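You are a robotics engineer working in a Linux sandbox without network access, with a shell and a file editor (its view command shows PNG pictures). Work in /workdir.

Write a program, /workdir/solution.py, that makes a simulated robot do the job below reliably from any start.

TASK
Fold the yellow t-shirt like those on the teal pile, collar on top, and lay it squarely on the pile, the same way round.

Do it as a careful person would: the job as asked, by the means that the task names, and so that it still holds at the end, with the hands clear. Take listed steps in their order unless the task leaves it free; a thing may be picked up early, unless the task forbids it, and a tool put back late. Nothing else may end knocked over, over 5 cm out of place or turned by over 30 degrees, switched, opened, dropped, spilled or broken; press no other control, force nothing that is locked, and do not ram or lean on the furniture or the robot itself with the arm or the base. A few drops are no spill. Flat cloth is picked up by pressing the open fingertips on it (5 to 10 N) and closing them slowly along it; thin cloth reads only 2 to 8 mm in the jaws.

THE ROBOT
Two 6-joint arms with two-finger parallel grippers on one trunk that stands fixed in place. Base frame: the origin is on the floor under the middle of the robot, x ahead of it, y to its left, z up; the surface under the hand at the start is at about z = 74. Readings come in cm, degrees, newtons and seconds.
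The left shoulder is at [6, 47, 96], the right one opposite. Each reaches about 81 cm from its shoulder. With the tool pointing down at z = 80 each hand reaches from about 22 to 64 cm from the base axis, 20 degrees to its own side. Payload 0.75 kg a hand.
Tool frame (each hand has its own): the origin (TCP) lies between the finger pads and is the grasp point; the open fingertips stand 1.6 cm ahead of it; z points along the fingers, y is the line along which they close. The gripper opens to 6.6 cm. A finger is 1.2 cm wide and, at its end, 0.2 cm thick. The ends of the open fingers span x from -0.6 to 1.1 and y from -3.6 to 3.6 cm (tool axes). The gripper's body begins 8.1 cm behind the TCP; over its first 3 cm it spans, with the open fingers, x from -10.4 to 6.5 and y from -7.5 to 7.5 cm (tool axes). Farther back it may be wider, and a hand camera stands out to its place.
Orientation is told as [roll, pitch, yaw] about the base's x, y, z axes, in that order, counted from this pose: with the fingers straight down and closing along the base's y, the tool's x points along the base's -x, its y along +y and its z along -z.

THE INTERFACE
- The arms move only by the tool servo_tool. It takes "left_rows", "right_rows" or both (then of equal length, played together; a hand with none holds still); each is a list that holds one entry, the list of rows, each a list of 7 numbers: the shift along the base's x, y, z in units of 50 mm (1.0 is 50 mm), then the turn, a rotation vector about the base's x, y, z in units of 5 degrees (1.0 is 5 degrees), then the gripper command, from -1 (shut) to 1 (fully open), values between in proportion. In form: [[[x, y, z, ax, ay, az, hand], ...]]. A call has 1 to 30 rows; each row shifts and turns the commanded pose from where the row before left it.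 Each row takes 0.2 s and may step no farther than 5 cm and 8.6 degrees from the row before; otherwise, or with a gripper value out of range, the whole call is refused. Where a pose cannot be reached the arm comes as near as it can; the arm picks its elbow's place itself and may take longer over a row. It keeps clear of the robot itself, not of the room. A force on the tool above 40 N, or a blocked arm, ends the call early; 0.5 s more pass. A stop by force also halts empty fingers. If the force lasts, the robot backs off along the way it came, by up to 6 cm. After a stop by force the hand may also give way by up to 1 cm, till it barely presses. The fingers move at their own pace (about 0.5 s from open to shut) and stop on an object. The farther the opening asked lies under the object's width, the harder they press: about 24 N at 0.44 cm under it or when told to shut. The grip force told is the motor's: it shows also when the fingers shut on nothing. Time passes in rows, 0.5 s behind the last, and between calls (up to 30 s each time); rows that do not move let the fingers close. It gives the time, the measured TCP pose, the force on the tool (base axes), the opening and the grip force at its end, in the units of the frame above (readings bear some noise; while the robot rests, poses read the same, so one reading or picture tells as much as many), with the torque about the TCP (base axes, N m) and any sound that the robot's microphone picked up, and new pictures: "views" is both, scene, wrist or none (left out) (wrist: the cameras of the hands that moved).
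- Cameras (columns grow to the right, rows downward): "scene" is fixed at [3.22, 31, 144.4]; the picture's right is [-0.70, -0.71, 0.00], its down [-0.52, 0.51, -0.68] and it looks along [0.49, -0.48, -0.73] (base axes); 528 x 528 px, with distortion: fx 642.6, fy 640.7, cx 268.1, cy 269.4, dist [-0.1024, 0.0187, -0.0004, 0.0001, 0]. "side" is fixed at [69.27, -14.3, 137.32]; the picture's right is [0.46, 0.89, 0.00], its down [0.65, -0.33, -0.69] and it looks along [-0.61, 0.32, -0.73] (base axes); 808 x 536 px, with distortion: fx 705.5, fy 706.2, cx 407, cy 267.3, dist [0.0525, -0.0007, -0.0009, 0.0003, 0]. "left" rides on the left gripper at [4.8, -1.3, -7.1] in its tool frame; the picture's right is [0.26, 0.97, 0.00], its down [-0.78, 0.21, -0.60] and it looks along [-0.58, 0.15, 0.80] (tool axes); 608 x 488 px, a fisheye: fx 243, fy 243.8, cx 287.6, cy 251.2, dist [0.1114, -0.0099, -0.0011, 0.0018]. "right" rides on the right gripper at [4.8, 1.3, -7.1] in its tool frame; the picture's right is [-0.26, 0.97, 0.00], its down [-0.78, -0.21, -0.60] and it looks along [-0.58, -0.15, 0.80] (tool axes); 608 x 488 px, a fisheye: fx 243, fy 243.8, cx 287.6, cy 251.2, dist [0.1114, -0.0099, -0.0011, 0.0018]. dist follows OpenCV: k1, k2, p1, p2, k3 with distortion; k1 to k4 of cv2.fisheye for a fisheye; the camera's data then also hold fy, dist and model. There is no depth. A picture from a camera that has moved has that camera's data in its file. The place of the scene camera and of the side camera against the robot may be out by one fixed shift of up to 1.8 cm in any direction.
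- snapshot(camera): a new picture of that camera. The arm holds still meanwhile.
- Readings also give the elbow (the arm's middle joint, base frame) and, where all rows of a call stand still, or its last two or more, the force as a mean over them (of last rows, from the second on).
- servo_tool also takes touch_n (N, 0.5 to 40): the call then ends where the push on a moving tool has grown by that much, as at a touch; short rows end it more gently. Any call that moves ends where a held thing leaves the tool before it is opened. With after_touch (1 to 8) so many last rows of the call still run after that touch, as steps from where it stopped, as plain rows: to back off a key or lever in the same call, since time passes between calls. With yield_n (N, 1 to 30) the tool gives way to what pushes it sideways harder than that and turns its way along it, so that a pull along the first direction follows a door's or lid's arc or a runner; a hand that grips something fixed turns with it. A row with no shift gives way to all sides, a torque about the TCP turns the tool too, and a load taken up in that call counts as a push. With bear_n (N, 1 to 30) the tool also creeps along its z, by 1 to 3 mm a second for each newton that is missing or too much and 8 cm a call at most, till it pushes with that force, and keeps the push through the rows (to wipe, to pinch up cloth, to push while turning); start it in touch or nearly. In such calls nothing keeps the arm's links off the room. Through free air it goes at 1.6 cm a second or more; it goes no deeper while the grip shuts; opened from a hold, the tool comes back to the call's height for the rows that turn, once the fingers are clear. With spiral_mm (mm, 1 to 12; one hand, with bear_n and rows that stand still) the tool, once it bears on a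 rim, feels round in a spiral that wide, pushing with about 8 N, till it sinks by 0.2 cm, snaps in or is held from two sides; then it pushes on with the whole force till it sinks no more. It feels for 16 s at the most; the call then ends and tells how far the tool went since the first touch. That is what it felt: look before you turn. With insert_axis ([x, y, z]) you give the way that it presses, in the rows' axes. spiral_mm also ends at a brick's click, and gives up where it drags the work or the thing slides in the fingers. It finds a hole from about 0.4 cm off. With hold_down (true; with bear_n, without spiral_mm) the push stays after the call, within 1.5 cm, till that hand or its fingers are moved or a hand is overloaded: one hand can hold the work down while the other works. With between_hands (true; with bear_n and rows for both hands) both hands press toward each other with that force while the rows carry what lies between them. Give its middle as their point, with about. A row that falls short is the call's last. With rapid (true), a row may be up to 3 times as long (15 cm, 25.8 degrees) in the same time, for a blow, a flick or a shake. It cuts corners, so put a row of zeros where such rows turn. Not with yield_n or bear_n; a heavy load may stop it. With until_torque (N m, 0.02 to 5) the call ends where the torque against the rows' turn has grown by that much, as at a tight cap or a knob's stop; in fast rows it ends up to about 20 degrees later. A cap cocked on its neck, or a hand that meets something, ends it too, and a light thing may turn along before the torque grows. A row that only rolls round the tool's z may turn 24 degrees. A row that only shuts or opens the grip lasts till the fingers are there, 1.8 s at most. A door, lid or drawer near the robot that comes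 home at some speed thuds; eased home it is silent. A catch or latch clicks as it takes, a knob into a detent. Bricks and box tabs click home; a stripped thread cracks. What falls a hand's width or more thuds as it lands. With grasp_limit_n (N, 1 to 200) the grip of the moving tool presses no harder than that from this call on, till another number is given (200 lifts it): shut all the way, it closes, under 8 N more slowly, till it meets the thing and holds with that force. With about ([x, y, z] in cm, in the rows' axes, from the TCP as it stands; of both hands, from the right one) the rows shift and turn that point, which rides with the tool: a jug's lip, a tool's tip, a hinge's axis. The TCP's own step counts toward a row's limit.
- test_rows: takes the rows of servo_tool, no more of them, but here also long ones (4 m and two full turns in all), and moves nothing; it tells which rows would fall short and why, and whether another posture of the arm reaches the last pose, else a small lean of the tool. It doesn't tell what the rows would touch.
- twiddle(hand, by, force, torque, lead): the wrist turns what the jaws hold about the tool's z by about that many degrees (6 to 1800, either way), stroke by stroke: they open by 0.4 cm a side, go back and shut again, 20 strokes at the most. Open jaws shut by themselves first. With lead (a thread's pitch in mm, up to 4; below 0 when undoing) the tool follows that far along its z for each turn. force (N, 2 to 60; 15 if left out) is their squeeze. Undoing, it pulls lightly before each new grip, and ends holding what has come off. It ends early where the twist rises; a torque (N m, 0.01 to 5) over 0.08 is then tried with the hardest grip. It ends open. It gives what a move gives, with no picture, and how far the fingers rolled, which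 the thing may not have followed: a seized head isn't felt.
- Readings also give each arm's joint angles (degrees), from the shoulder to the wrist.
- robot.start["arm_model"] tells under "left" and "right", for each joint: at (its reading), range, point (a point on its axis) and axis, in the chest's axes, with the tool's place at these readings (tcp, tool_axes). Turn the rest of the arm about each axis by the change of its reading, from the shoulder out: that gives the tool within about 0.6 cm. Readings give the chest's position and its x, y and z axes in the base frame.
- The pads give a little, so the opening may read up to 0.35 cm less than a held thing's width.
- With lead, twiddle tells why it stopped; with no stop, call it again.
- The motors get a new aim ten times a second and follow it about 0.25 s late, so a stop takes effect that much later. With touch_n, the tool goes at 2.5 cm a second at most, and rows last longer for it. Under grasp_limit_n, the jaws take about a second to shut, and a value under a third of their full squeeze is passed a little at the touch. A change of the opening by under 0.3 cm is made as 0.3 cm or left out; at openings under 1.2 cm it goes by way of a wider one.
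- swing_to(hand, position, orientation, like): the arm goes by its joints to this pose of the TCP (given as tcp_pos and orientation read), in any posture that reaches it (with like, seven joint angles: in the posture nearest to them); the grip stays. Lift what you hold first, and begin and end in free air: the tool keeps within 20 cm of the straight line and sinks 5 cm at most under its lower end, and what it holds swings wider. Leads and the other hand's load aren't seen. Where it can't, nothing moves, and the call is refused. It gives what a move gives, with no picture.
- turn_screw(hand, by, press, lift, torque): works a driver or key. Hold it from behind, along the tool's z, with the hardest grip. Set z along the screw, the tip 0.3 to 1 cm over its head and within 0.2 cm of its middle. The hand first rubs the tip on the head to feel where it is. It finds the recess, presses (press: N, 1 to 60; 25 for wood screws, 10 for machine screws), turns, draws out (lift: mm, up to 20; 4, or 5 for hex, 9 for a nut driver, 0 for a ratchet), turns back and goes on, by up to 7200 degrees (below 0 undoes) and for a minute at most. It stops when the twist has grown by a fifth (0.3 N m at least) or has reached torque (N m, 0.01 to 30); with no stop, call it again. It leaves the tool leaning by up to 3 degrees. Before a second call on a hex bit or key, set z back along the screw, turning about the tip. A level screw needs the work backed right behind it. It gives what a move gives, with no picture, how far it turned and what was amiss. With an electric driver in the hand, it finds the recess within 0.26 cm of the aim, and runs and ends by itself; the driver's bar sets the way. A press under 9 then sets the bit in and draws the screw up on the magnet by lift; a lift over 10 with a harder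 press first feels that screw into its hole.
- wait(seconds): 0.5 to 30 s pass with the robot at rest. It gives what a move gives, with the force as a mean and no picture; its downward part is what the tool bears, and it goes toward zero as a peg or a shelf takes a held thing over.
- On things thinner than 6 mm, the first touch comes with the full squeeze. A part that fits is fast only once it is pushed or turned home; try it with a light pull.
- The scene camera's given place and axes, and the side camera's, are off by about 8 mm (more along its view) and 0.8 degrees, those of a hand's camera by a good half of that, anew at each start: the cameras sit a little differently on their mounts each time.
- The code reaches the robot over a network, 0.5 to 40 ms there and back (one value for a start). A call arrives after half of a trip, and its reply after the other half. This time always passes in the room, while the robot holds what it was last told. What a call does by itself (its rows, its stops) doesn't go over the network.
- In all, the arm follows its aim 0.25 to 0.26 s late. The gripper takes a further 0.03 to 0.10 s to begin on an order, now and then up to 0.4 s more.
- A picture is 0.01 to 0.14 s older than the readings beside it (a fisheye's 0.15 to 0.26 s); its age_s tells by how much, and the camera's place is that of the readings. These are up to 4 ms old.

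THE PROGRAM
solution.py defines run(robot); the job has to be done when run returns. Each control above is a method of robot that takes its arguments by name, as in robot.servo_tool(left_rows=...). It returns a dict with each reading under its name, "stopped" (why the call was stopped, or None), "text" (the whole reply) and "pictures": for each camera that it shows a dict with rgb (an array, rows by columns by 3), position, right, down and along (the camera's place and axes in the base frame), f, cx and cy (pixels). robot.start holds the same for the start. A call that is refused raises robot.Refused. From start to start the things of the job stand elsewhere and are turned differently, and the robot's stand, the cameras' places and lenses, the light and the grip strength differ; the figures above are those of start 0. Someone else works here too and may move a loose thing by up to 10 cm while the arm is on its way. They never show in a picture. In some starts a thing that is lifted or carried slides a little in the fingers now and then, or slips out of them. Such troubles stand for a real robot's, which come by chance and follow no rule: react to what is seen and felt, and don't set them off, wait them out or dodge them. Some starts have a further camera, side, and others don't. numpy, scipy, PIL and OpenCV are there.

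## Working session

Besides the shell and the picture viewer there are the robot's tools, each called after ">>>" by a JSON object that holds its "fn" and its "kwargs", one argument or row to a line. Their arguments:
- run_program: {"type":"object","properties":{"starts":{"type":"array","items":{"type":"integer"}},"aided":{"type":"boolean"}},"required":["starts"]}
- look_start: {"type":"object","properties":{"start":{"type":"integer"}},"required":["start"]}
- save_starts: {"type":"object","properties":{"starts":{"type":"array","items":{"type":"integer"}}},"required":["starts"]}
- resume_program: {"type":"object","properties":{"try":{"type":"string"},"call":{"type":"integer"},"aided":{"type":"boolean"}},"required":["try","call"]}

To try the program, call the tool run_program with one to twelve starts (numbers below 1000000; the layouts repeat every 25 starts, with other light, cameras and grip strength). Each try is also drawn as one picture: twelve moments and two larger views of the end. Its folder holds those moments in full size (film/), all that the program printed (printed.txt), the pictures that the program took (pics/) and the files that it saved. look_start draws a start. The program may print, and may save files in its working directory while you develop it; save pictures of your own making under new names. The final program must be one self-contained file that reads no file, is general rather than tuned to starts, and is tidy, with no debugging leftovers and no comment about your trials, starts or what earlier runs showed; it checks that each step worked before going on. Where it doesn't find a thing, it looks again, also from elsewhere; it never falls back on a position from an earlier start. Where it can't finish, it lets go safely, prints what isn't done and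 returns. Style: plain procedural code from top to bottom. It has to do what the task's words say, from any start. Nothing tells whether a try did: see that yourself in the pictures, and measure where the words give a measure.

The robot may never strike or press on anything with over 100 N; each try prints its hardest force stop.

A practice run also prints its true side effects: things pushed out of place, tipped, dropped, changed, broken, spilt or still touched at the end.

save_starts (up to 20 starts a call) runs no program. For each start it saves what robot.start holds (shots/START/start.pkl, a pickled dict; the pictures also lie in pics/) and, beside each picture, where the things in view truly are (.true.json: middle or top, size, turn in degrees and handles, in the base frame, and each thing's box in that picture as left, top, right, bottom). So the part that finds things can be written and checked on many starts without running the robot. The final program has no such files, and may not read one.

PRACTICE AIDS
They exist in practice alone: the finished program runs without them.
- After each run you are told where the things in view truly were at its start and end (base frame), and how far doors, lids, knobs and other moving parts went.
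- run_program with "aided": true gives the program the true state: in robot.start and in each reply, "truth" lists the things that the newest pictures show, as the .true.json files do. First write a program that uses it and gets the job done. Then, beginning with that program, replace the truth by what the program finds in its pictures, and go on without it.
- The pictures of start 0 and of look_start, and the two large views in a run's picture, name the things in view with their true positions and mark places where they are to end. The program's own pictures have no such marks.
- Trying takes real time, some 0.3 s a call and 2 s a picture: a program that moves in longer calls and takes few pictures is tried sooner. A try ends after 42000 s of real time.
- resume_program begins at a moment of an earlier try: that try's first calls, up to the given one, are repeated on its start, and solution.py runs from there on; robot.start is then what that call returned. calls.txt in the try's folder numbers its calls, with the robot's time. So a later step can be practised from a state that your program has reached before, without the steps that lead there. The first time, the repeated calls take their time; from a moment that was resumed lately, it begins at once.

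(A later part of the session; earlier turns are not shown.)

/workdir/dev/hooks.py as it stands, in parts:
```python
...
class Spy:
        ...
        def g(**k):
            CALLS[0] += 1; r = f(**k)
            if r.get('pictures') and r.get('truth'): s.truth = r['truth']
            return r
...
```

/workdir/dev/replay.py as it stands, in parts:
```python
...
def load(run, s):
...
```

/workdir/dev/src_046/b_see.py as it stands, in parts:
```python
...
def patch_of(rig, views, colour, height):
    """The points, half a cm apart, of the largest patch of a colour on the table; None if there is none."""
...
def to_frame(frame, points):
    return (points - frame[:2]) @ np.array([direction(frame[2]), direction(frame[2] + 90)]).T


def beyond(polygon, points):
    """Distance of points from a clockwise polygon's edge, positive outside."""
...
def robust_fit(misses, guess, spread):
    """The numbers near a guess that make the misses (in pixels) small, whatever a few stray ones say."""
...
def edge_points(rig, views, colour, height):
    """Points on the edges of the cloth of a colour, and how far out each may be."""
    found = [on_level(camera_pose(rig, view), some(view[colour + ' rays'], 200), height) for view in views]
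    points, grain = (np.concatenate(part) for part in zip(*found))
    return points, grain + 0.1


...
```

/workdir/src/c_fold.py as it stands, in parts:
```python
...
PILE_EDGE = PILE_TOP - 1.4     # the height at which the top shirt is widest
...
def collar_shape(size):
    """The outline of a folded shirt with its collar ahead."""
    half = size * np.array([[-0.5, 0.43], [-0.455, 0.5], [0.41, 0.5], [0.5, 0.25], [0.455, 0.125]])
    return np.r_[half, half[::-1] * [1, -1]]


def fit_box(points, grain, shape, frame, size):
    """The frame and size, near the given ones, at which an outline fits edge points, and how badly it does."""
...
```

```bash
cd /workdir && cp -r src dev/src_047 && (OMP_NUM_THREADS=1 python3 dev/replay.py 047 515 501 509 514 519 500 > /tmp/r1.txt 2>&1 & OMP_NUM_THREADS=1 python3 dev/replay.py 047 502 503 505 507 511 513 > /tmp/r2.txt 2>&1; wait); cat /tmp/r1.txt /tmp/r2.txt | cut -c1-220 | head -120; cat dev/replay.py dev/show.py
```

```text
515 0.8 pile[37 -47 -20] flat flat flat 75l 76r half half 116r 117l strip 137l 138r packet[32.3 3.1 176.6][20.7 20.3] packet[53.5 2.9 52.9][20.9 19.4] pile[37 -47 -20] 181r pile[40 -37 -16] pile[39 -23 33] 213l 214r 223l
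501 0.8 pile[49 -31 4] flat flat flat 74r 75l half half 115l 116r strip 136l 137r packet[31.9 -3.6 179.4][21 19.2] packet[53.5 3.2 52 ][21 19.7] pile[49 -31 4] 180r pile[54 -40 45] pile[40 -22 35] 212l 213r 222l 223r 226
509 0.8 pile[46 -42 28] flat flat 58r 59l half half 98l 99r strip 120l 121r packet[31.4 -3.4 179.3][21 19.9] packet[53.4 2.4 49.7][21.3 18.7] pile[46 -42 29] 166r pile[49 -40 31] pile[39 -23 33] 198l 199r 208l 209r 212l 
514 0.8 pile[41 -46 18] flat flat flat 76l 77r half half 117r 118l strip 139l 140r packet[32.1 3.3 178.6][20.9 18.7] packet[53.3 3 52.5][21.3 18.5] pile[41 -46 18] 185r pile[40 -32 -8] pile[39 -23 33] 216l 217r 226l 227r
519 0.7 pile[36 -32 35] flat flat 58r 59l half half 99l 100r strip 121l 122r packet[31.6 -4 181.5][21.5 20.3] packet[53.7 3.2 51.3][21.6 18.9] pile[36 -32 36] 166r pile[43 -39 51] pile[47 -33 45] pile[39 -23 33] 212l 213
500 0.8 pile[38 -43 3] flat flat 58r 59l half half 99l 100r strip 121l 122r packet[31.9 -3.8 179.7][21 19] packet[53.4 2.8 49.9][21.1 18.6] pile[38 -43 4] 168r pile[39 -34 -22] pile[39 -22 32] 198l 199r 208l 209r 213l 21
502 0.9 pile[39 -40 -18] flat flat 58r 59l half half 98l 99r strip 120l 121r packet[32.7 -3.5 183 ][21 18.8] packet[53.2 2.8 51 ][21.1 18.8] pile[39 -40 -18] 167r pile[39 -22 29] 184l 185r 194l 195r 198l 199r load[38 -22
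503 0.8 pile[42 -36 -1] flat flat 57r 58l half half 98l 99r strip 120l 121r packet[32.8 -3.9 178.8][21 19.8] packet[53.6 2.7 51.5][20.5 18.2] pile[42 -36 -1] 166r pile[39 -22 33] 183l 184r 193l 194r 198l 199r load[39 -22
505 0.9 pile[38 -39 2] flat flat 57r 58l half half 98l 99r strip 120l 121r packet[32 -4.7 177.9][21.3 19.9] packet[53.9 3.1 52.5][21.5 18.8] pile[38 -39 2] 167r pile[40 -31 -19] pile[39 -22 28] 199l 200r 209l 210r 213l 2
507 0.9 pile[38 -40 9] flat flat 58r 59l half half 99l 100r strip 121l 122r packet[31.5 -3.4 182.4][21.3 20 ] packet[53.2 2.6 49.3][21.3 18.8] pile[38 -40 10] 169r pile[39 -31 -17] pile[39 -22 27] 201l 202r 211l 212r 215
511 0.9 pile[40 -29 -9] flat flat flat 74r 75l half half 115l 116r strip 136l 137r packet[31.6 -3.2 179.1][20.8 20 ] packet[52.8 2.8 51.8][21.4 19.7] pile[40 -29 -8] 181r pile[39 -22 27] 198l 199r 208l 209r 212l 213r 216
513 0.9 pile[36 -35 -18] flat flat 57r 58l half half 98l 99r strip 120l 121r packet[31.5 -4.2 179.6][21 20.2] packet[53.6 2.8 51.1][21.3 19.6] pile[36 -35 -18] 166r pile[37 -17 24] pile[39 -23 28] 196l 197r 206l 207r 210
"""replay.py RUN starts...: calibrated top views of a clean run (needs save_starts for those starts)."""
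import sys, os, glob, json, pickle
from PIL import Image
exec(''.join(open(f).read() for f in sorted(glob.glob('/workdir/src/*.py'))))
H = open('/workdir/dev/hooks.py').read(); exec(H[H.index('def top_view'):H.index('import json')])
np.set_printoptions(precision=1, suppress=True, linewidth=200)
def load(run, s):
    d = f'/workdir/runs/{run}_start{s}'; start = pickle.load(open(f'/workdir/shots/{s}/start.pkl', 'rb'))
    rig = {'now': start, **{h: make_arm(start, h) for h in HANDS}}; mount = {}; views = []; J = {h: read_joints(start, h) for h in HANDS}
    for h in HANDS:
        p = start['pictures'][h]; tcp, tool = read_pose(start, h)
        mount[h] = (np.array(p['position']) - tcp) @ tool, np.array([p['right'], p['down'], p['along']]) @ tool
    for f in sorted(glob.glob(d + '/pics/*.json')):
        n, h = os.path.basename(f)[:-5].split('_')
        if int(n) == 0 or h not in HANDS: continue
        p = json.load(open(f)); p['rgb'] = np.array(Image.open(f[:-4] + 'png').convert('RGB'))
        T = Rotation.from_matrix(np.array([p['right'], p['down'], p['along']]).T @ mount[h][1]).as_matrix(); P = np.array(p['position']) - T @ mount[h][0]
        j = read_joints(start, h)
        for _ in range(80):
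            tcp, tool, axes, motion = chain(rig[h], j); miss = np.r_[P - tcp, 20 * np.radians(turn_between(tool, T))]
            if np.abs(miss).max() < 0.002: break
            S = np.r_[motion.T, 20 * axes.T]; st = np.degrees(np.linalg.solve(S.T @ S + 0.5 * np.eye(6), S.T @ miss)); j = j + st * min(1, 10 / np.abs(st).max())
        r = {h + '_tcp_pos': P, h + '_orientation': Rotation.from_matrix(T @ DOWN).as_euler('xyz', degrees=True), h + '_joint angles': np.insert(j, 2, 0)}
        v = make_view(rig, h, p, r); v['n'] = int(n); v['tip'] = P + TIP * T[:, 2]; views.append(v)
    c = d + '/calib.pkl'
    if not os.path.exists(c):
        sv = views[:12]; out = calibrate(rig, sv, rough_frame(patch_of(rig, sv, 'yellow', CLOTH), shirt_outline(HALF_SHIRT), range(-180, 180, 5)))
        pickle.dump((out, {h: rig[h]['flaws'] for h in HANDS}), open(c, 'wb'))
    out, fl = pickle.load(open(c, 'rb'))
    for h in HANDS: rig[h]['flaws'] = fl[h]
    groups, i, V = [], 0, views[12:]
    while i < len(V):
        hs = ''.join(v['hand'][0] if v['tip'][2] > 93.5 else '.' for v in V[i:i + 4])
        k = 4 if hs == 'lrlr' else 3 if hs[:3] == 'rrr' else 1
        groups.append(V[i:i + k]); i += k
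    return d, rig, out, views, groups
def upright(rig, g, frame, z, name, w=28, l=28, polys=()):
    c = np.round(frame[:2]); R = max(w, l) * .72
    im = top_view(rig, g, '/tmp/tv%d' % os.getpid(), z=z, xr=(c[0] - R, c[0] + R), yr=(c[1] - R, c[1] + R), s=14, polys=polys)
    cen = np.array([R - (frame[1] - c[1]), R - (frame[0] - c[0])]) * 14; M = cv2.getRotationMatrix2D(tuple(cen), -frame[2], 1); M[:, 2] += np.array([w, l]) * 7 - cen
    cv2.imwrite(name, cv2.warpAffine(im, M, (w * 14, l * 14), flags=cv2.INTER_CUBIC))
if __name__ == '__main__':
    for s in sys.argv[2:]:
        d, rig, out, views, groups = load(sys.argv[1], s); pile = None; k = {}; line = []; guess = 180
        def name(t):
            k[t] = k.get(t, 0) + 1; return f'{d}/v_{t}{k[t]}.png'
        for g in groups:
            if len(g) == 1: line.append(f"{g[0]['n']}{g[0]['hand'][0]}"); continue
            if len(g) == 4:
                patch = patch_of(rig, g, 'yellow', CLOTH); area = len(patch) / 4
                if area > 600:
                    t = 'flat' if area > 1450 else 'half' if area > 1000 else 'strip'; line.append(t)
                    upright(rig, g, np.array([45, patch[:, 1].mean(), 0]), CLOTH + .3, name(t), 28 if t == 'strip' else 56, 56)
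                else:
                    p = locate_packet(rig, g, TABLE, {'frame': [0, 0, guess], 'size': np.array([22, 19.])}); guess = 50
                    upright(rig, g, p['frame'], TABLE + 1, name('packet')); line.append(f"packet{p['frame']}{p['size']}")
            else:
                patch = patch_of(rig, g, 'teal', PILE_EDGE)
                if patch is not None and len(patch) > 1300:
                    m, size, a = cv2.minAreaRect(patch.astype(np.float32)); a = (a + 90 * (size[0] < size[1]) + 90) % 180 - 90
                    pile = fit_box(*edge_points(rig, g, 'teal', PILE_EDGE), collar_shape, [*m, a], sorted(size, reverse=True)); line.append(f"pile{pile['frame'].round()}"); ang = pile['frame'][2]
                else:
                    p = locate_packet(rig, g, PILE_TOP, {'frame': [0, 0, ang], 'size': np.array([22, 19.])}); first = 'load' not in k
                    if first: ang = pickle.load(open('/workdir/dev/layouts.pkl', 'rb'))[int(s) % 25][1][2]
                    upright(rig, g, pile['frame'] if first else p['frame'], PILE_TOP + 1, name('load'), 32, 32, [to_table(pile['frame'], rectangle([22.9, 18.9]))] if first else [])
                    line.append(f"load{p['frame'].round()}" + (f"{p['size']} rel{to_frame(pile['frame'], p['frame'][:2])}" if first else ''))
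        print(s, round(out[2], 1), re.sub(r' +', ' ', ' '.join(line)).replace('. ', ' ').replace('.]', ']').replace('[ ', '['))
"""show.py RUN names(comma; glob, last match) starts... -> /tmp/m.png"""
import sys, cv2, glob, numpy as np
r, names, S = sys.argv[1], sys.argv[2].split(','), sys.argv[3:]; w = min(1800 // len(S), 440); rows = []
for n in names:
    ims = [cv2.imread(f[-1]) if f else None for f in (sorted(glob.glob(f'/workdir/runs/{r}_start{s}/v_{n}.png')) for s in S)]
    sh = next(i for i in ims if i is not None).shape; h = int(w * sh[0] / sh[1]); out = []
    for s, im in zip(S, ims):
        im = np.zeros((h, w, 3), np.uint8) if im is None else cv2.resize(im, (w, h), interpolation=cv2.INTER_AREA); cv2.putText(im, s, (3, h - 6), 0, .6, (0, 0, 255), 2); out.append(im)
    rows.append(np.hstack(out))
cv2.imwrite('/tmp/m.png', np.vstack(rows))
```

```bash
cd /workdir && cat /tmp/r1.txt /tmp/r2.txt | sed -E 's/^([0-9]+).*(packet\[5.*)/\1 \2/' ; python3 dev/show.py 047 'strip*,packet2,load1,load*' 515 501 509 514 519 500 && cp /tmp/m.png /tmp/m1.png; python3 dev/show.py 047 'strip*,packet2,load1,load*' 502 503 505 507 511 513
```

```text
515 packet[53.5 2.9 52.9][20.9 19.4] pile[37 -47 -20] 181r pile[40 -37 -16] pile[39 -23 33] 213l 214r 223l 224r 228l 229r 232l 233r 236l 237r load[31 -30 43][21.4 19.5] rel[-10.3 -1.4] load[33 -45 -20] load[43 -28 -21] load[33 -45 -23] load[41 -31 -22] load[38 -37 -15] load[34 -45 -22]
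501 packet[53.5 3.2 52 ][21 19.7] pile[49 -31 4] 180r pile[54 -40 45] pile[40 -22 35] 212l 213r 222l 223r 226l 227r load[39 -23 40][21.6 19.5] rel[-0.5 0 ] load[43 -32 16] load[49 -31 11]
509 packet[53.4 2.4 49.7][21.3 18.7] pile[46 -42 29] 166r pile[49 -40 31] pile[39 -23 33] 198l 199r 208l 209r 212l 213r load[39 -23 31][21.5 18.8] rel[-0.8 -0.4] load[41 -32 7] load[45 -43 26]
514 packet[53.3 3 52.5][21.3 18.5] pile[41 -46 18] 185r pile[40 -32 -8] pile[39 -23 33] 216l 217r 226l 227r 231l 232r load[38 -22 34][22.2 19.4] rel[-0.8 0.7] load[40 -31 -15] load[40 -46 20]
519 packet[53.7 3.2 51.3][21.6 18.9] pile[36 -32 36] 166r pile[43 -39 51] pile[47 -33 45] pile[39 -23 33] 212l 213r 222l 223r 227l 228r load[38 -23 33][22.4 19.5] rel[-0.6 0.4] load[41 -28 26] load[36 -31 29]
500 packet[53.4 2.8 49.9][21.1 18.6] pile[38 -43 4] 168r pile[39 -34 -22] pile[39 -22 32] 198l 199r 208l 209r 213l 214r load[39 -23 32][21.5 19 ] rel[-0.4 -0.6] load[43 -44 -14] load[36 -43 -8] load[37 -38 0] load[37 -43 2]
502 packet[53.2 2.8 51 ][21.1 18.8] pile[39 -40 -18] 167r pile[39 -22 29] 184l 185r 194l 195r 198l 199r load[38 -22 32][21.2 18.7] rel[-0.9 0.6] load[38 -39 -23]
503 packet[53.6 2.7 51.5][20.5 18.2] pile[42 -36 -1] 166r pile[39 -22 33] 183l 184r 193l 194r 198l 199r load[39 -22 33][21.6 18.7] rel[0.1 0 ] load[41 -29 2] load[41 -37 -3]
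505 packet[53.9 3.1 52.5][21.5 18.8] pile[38 -39 2] 167r pile[40 -31 -19] pile[39 -22 28] 199l 200r 209l 210r 213l 214r load[38 -22 29][21.6 19.2] rel[-1 0.9] load[42 -38 4] load[37 -38 5]
507 packet[53.2 2.6 49.3][21.3 18.8] pile[38 -40 10] 169r pile[39 -31 -17] pile[39 -22 27] 201l 202r 211l 212r 215l 216r 219l 220r 223l 224r load[39 -22 25][22.2 19.6] rel[-0.1 0 ] load[41 -40 -10] load[37 -39 -0]
511 packet[52.8 2.8 51.8][21.4 19.7] pile[40 -29 -8] 181r pile[39 -22 27] 198l 199r 208l 209r 212l 213r 216l 217r load[39 -23 28][21.7 19.8] rel[-0.1 -0.6] load[40 -30 -7]
513 packet[53.6 2.8 51.1][21.3 19.6] pile[36 -35 -18] 166r pile[37 -17 24] pile[39 -23 28] 196l 197r 206l 207r 210l 211r load[39 -23 29][21.4 20.2] rel[-0.3 -0.2] load[39 -36 -21] load[36 -35 -23]
```

View /tmp/m1.png

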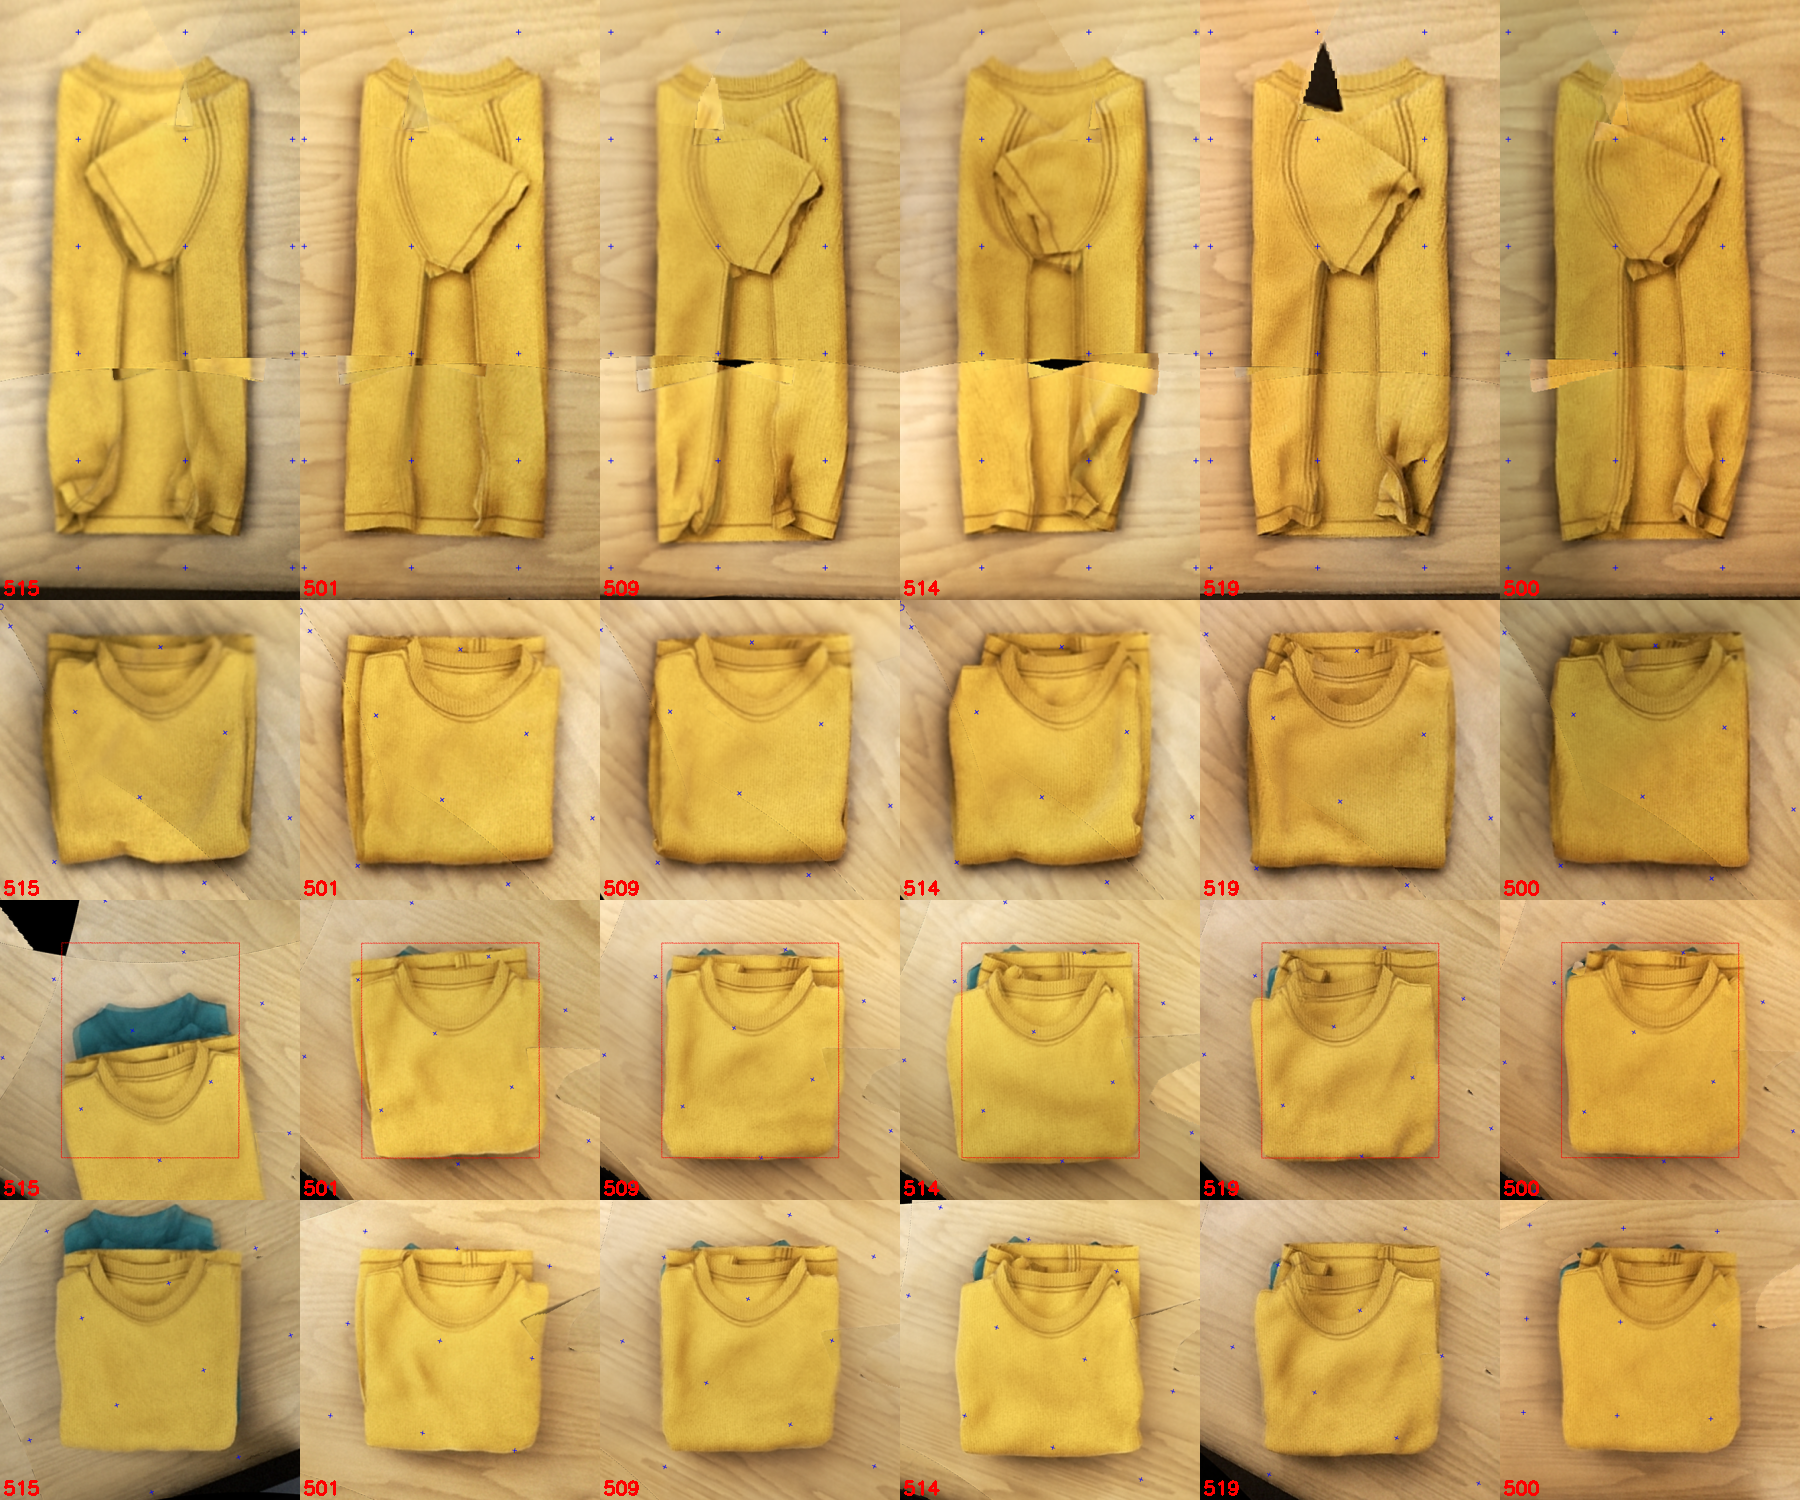

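View /tmp/m.png

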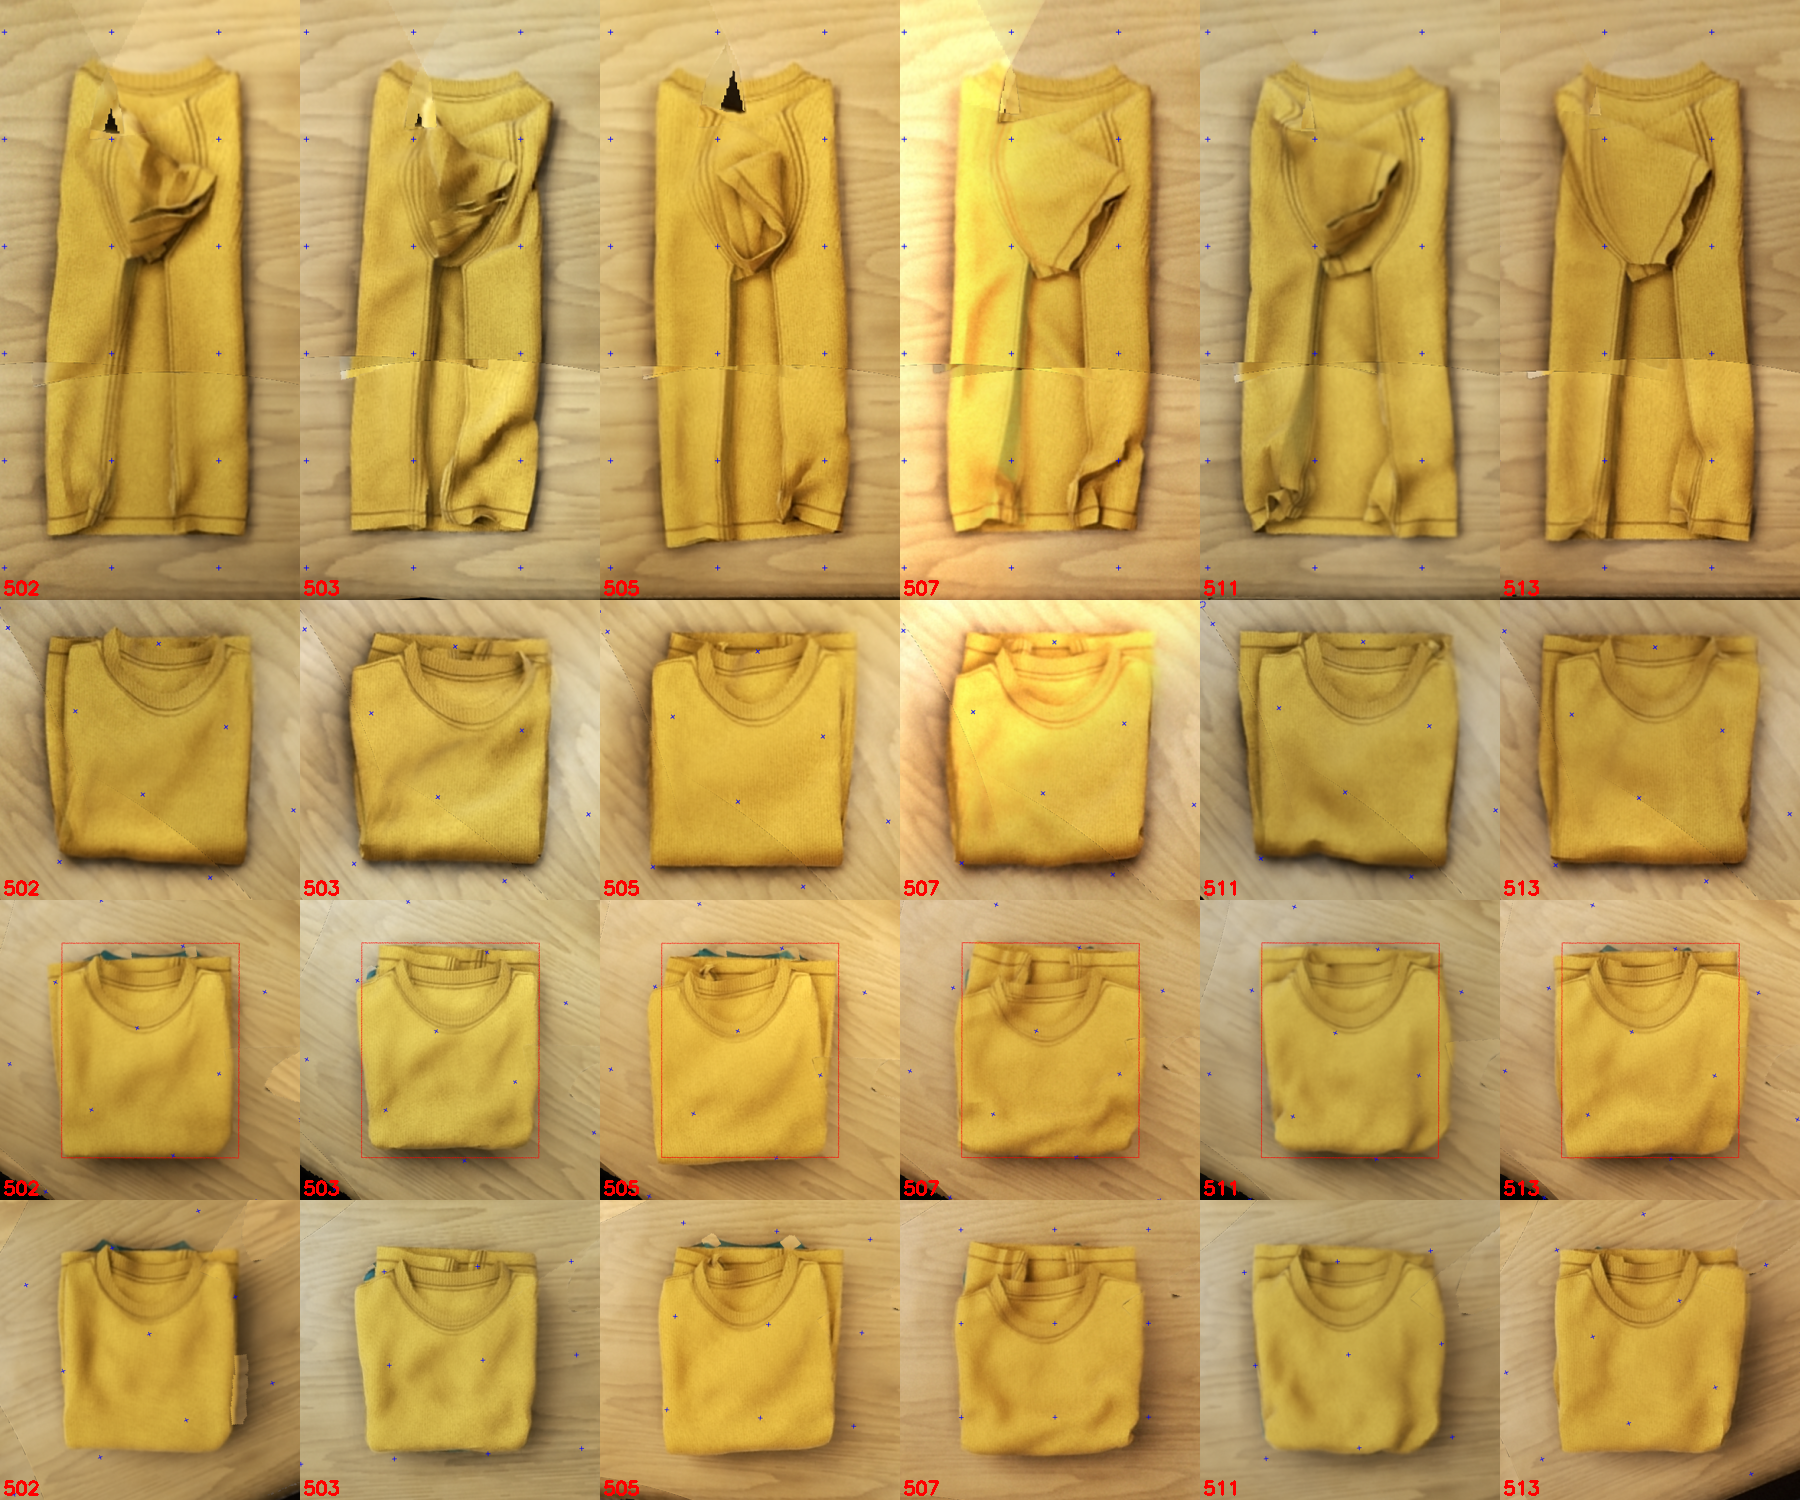

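```bash
cd /workdir && cat dev/t26.py; sed -n 205,245p runs/047_start515/calls.txt | cut -c1-200
```

```text
import sys; sys.argv, A = sys.argv[:1], sys.argv[1:]
exec(open('/workdir/dev/replay.py').read().split("if __name__")[0])
for s in A[1:]:
    d, rig, out, views, groups = load(A[0], s)
    i = max(i for i, g in enumerate(groups) if len(g) == 1 and g[0]['hand'] == 'left')
    j = max(j for j in range(i) if len(groups[j]) == 3); g = groups[j]
    patch = patch_of(rig, g, 'teal', PILE_EDGE); m, size, a = cv2.minAreaRect(patch.astype(np.float32)); a = (a + 90 * (size[0] < size[1]) + 90) % 180 - 90
    pile = fit_box(*edge_points(rig, g, 'teal', PILE_EDGE), collar_shape, [*m, a], sorted(size, reverse=True))
    V = groups[i] + groups[i + 1]; points, grain = edge_points(rig, V, 'teal', PILE_EDGE)
    new = robust_fit(lambda mid: beyond(collar_shape(pile['size']), to_frame(np.r_[mid, pile['frame'][2]], points)) / grain, pile['frame'][:2], 3)
    g = groups[i + 2]; P, G = edge_points(rig, g, 'teal', PILE_EDGE); P = to_frame(pile['frame'], P)
    print(s, pile['frame'], pile['size'], len(points), to_frame(pile['frame'], new), [to_frame(pile['frame'], v['tip'][:2]) for v in V], 'after', (P[:, 0] < -9).sum(), np.median(P[P[:, 0] < -9, 0]).round(1) if (P[:, 0] < -9).any() else '')
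205 296.9 s servo_tool
206 301.3 s servo_tool
207 303.0 s servo_tool
208 303.0 s snapshot
209 305.8 s servo_tool
210 305.8 s snapshot
211 308.2 s servo_tool
212 308.2 s snapshot
213 313.1 s servo_tool
214 315.8 s servo_tool
215 320.7 s servo_tool
216 323.2 s servo_tool
217 324.2 s servo_tool
218 324.9 s servo_tool
219 328.7 s servo_tool
220 328.7 s snapshot
221 331.5 s servo_tool
222 331.5 s snapshot
223 333.9 s servo_tool
224 333.9 s snapshot
225 342.1 s servo_tool
226 344.7 s servo_tool
227 348.5 s servo_tool
228 350.8 s servo_tool
229 351.7 s servo_tool
230 352.5 s servo_tool
231 355.2 s servo_tool
232 355.2 s snapshot
233 358.0 s servo_tool
234 358.0 s snapshot
235 360.4 s servo_tool
236 360.4 s snapshot
237 363.8 s servo_tool
238 366.5 s servo_tool
239 370.2 s servo_tool
240 372.8 s servo_tool
241 373.7 s servo_tool
242 374.4 s servo_tool
243 378.2 s servo_tool
244 378.2 s snapshot
245 381.0 s servo_tool
```

```bash
cd /workdir && python3 - <<'E'
import cv2, numpy as np
d='runs/047_start515/pics/'
L=[cv2.imread(d+f'{n}_left.png') for n in (213,223,228,232,236)]
R=[cv2.imread(d+f'{n}_right.png') for n in (214,224,229,233,237)]
im=np.vstack([np.hstack(L),np.hstack(R)])
cv2.imwrite('/tmp/m.png',cv2.resize(im,None,fx=.65,fy=.65,interpolation=cv2.INTER_AREA))
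E
```

```text
(no output)
```

View /tmp/m.png

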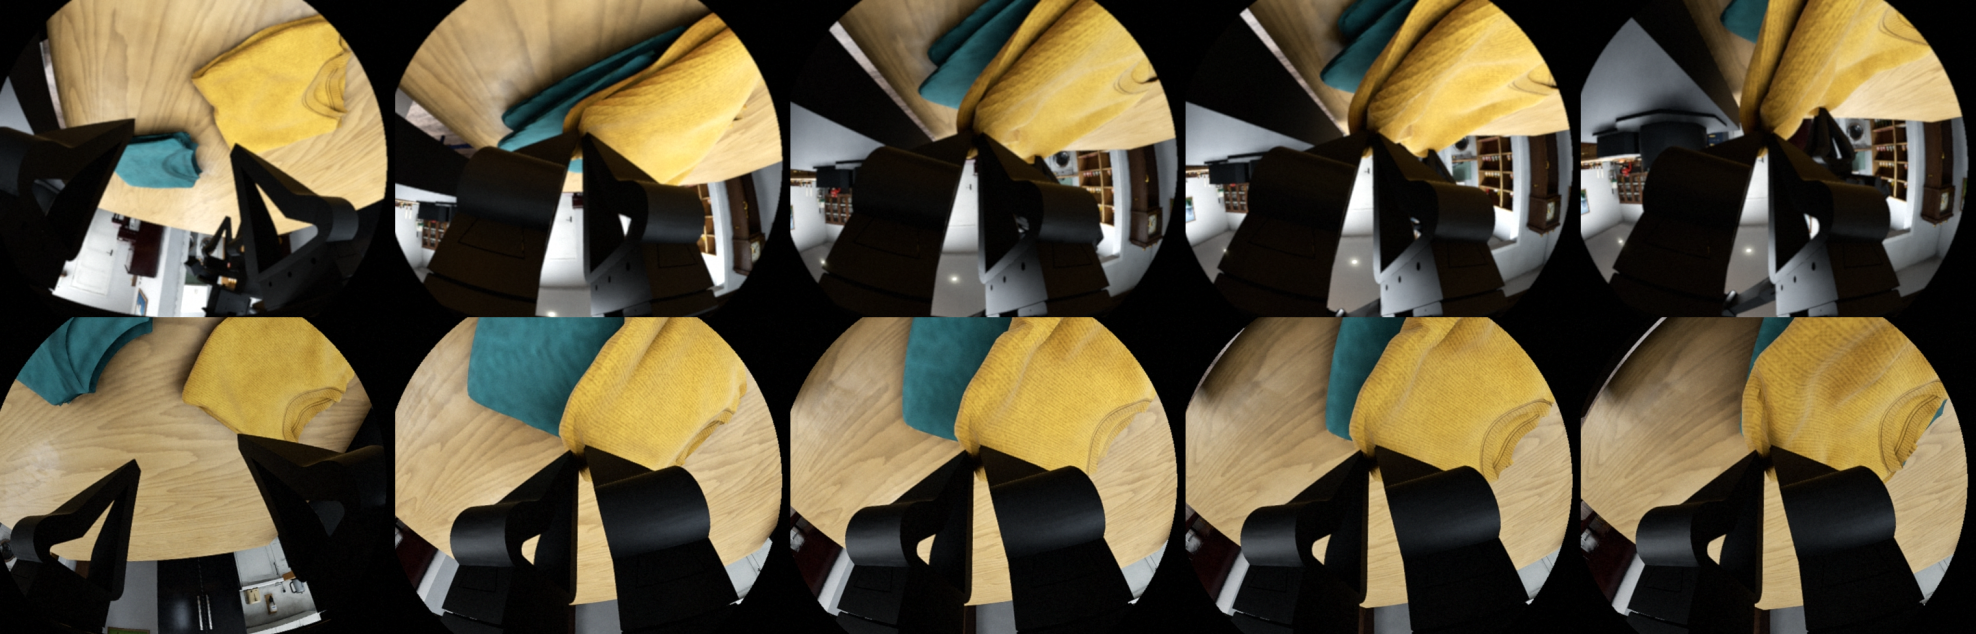

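```bash
cd /workdir && cat > dev/t27.py <<'E'
import sys; sys.argv, A = sys.argv[:1], sys.argv[1:]
exec(open('/workdir/dev/replay.py').read().split("if __name__")[0])
for s in A[1:]:
    d, rig, out, views, groups = load(A[0], s)
    i = max(i for i, g in enumerate(groups) if len(g) == 1 and g[0]['hand'] == 'left')
    j = max(j for j in range(i) if len(groups[j]) == 3); g = groups[j]
    patch = patch_of(rig, g, 'teal', PILE_EDGE); m, size, a = cv2.minAreaRect(patch.astype(np.float32)); a = (a + 90 * (size[0] < size[1]) + 90) % 180 - 90
    pile = fit_box(*edge_points(rig, g, 'teal', PILE_EDGE), collar_shape, [*m, a], sorted(size, reverse=True)); new = pile['frame'][:2]; line = []
    for k in range(j + 3, i + 1, 2):
        V = groups[k] + groups[k + 1]; points, grain = edge_points(rig, V, 'teal', PILE_EDGE)
        new = robust_fit(lambda mid: beyond(collar_shape(pile['size']), to_frame(np.r_[mid, pile['frame'][2]], points)) / grain, new, 3)
        line.append(f"{len(points)} {to_frame(pile['frame'], new)} tips {np.array([to_frame(pile['frame'], v['tip'][:2])[0] for v in V])}")
    print(s, ' | '.join(line))
E
(OMP_NUM_THREADS=1 python3 dev/t27.py 047 515 501 509 514 519 500 & OMP_NUM_THREADS=1 python3 dev/t27.py 047 502 503 505 507 511 513; wait); grep -n "wait" runs/047_start515/calls.txt; sed -n 160,200p runs/047_start515/calls.txt | tr '\n' ';'; cat dev/e25.py; grep -n "def from_clean" -A28 dev/hooks.py
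```

```text
502 484 [0.  0.1] tips [1.1 0.6] | 321 [-0.   0.2] tips [-6.9 -6.5]
503 382 [0.  0.1] tips [0. 1.] | 321 [ 0.7 -0.1] tips [-7.8 -6.4]
505 555 [-0.2  0.3] tips [-0.7  0.1] | 598 [-0.1  0.6] tips [-8.6 -7.3]
507 506 [-0.   0.4] tips [0.3 1.5] | 404 [1.3 0.4] tips [-7.6 -6.1] | 583 [0.  0.5] tips [-6.3 -4.8] | 462 [1.4 0.5] tips [-7.5 -6.3]
511 375 [-0.1  0. ] tips [ 0.9 -0.5] | 131 [-0.1 -1.3] tips [-6.9 -8.1] | 198 [-0.1 -1.1] tips [-7.2 -8.2]
513 497 [-0.1  0.1] tips [-0.1  0.9] | 237 [0.1 0.4] tips [-8.3 -7.1]
515 234 [-1.2 -0.8] tips [1.1 1.3] | 401 [-6.4 -2.6] tips [-8.9 -7.8] | 371 [-8.4 -3.1] tips [-13.6 -12.9] | 83 [-8.8 -3.1] tips [-15.4 -14.8]
501 501 [-0.1 -0. ] tips [0.5 1.1] | 437 [ 0.3 -0.4] tips [-7.4 -7. ]
509 523 [-0.4  0.2] tips [1.4 2.4] | 414 [0.  0.5] tips [-6.  -5.7]
514 460 [-0.3  0.1] tips [-2.2  0.7] | 348 [-0.   0.5] tips [-10.1  -6.7]
519 479 [-0.4  0. ] tips [-1.1 -0.7] | 226 [-0.3  0.4] tips [-9.  -8.8]
500 498 [-0.1  0.1] tips [ 0.6 -0.1] | 420 [ 0.2 -0.6] tips [-7.  -8.1]
189:189 285.3 s wait
193:193 288.7 s wait
197:197 291.3 s wait
201:201 293.4 s wait
160 226.5 s servo_tool;161 226.6 s snapshot;162 229.3 s servo_tool;163 229.3 s snapshot;164 231.7 s servo_tool;165 231.8 s snapshot;166 242.9 s servo_tool;167 243.9 s servo_tool;168 246.4 s servo_tool;169 250.8 s servo_tool;170 253.3 s servo_tool;171 254.2 s servo_tool;172 255.0 s servo_tool;173 259.1 s servo_tool;174 259.1 s snapshot;175 261.9 s servo_tool;176 262.0 s snapshot;177 264.4 s servo_tool;178 264.4 s snapshot;179 268.7 s servo_tool;180 271.9 s servo_tool;181 271.9 s snapshot;182 272.0 s snapshot;183 273.4 s servo_tool;184 274.3 s servo_tool;185 275.8 s servo_tool;186 277.8 s servo_tool;187 278.5 s servo_tool;188 284.3 s servo_tool;189 285.3 s wait;190 285.3 s snapshot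;191 285.4 s snapshot;192 287.7 s servo_tool;193 288.7 s wait;194 288.8 s snapshot;195 288.8 s snapshot;196 290.3 s servo_tool;197 291.3 s wait;198 291.3 s snapshot;199 291.4 s snapshot;200 292.4 s servo_tool;def run(robot):
    rig, out = from_clean(robot, '037', 219)
    packet = look_at_packet(rig, {'frame': WAITING, 'size': np.array([21, 20.])})
    pile = locate_pile(rig, MEETING[:2]); pile['home'] = 1; PILEREF['p'] = pile
    if runno() % 2 == 0:
        CLIMB[-1] = (9, 6); HOVER[:] = [(3, 4.2), (0, 3.4)]; LANDING[:] = [(0, 1.8)]
    load = draw_onto_pile(rig, packet, pile); pile['load'] = [0, 0, load['frame'][2] - pile['frame'][2]]; report(load, pile)
123:def from_clean(robot, run, s):
124-    d = f'/workdir/runs/{run}_start{s}'; start = pickle.load(open(f'/workdir/shots/{s}/start.pkl', 'rb')); out, fl = pickle.load(open(d + '/calib.pkl', 'rb'))
125-    rig = {'robot': Spy(robot), **{h: make_arm(start, h) for h in HANDS}}; rig['now'] = rig['robot'].wait(seconds=0.5)
126-    for h in HANDS:
127-        rig[h]['flaws'] = fl[h]; a = Rotation.from_matrix(read_pose(rig['now'], h)[1] @ DOWN).as_euler('ZYX', degrees=True)
128-        rig[h]['place'] = np.r_[fingertips(rig, h), a * [1, -1, 1], FULL_OPENING]
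129-        for f in sorted(glob.glob(d + f'/pics/*_{h}.png'))[1:6]: colour_masks(cv2.imread(f)[..., ::-1], rig[h]['yellow limits'])
130-    return rig, out
```

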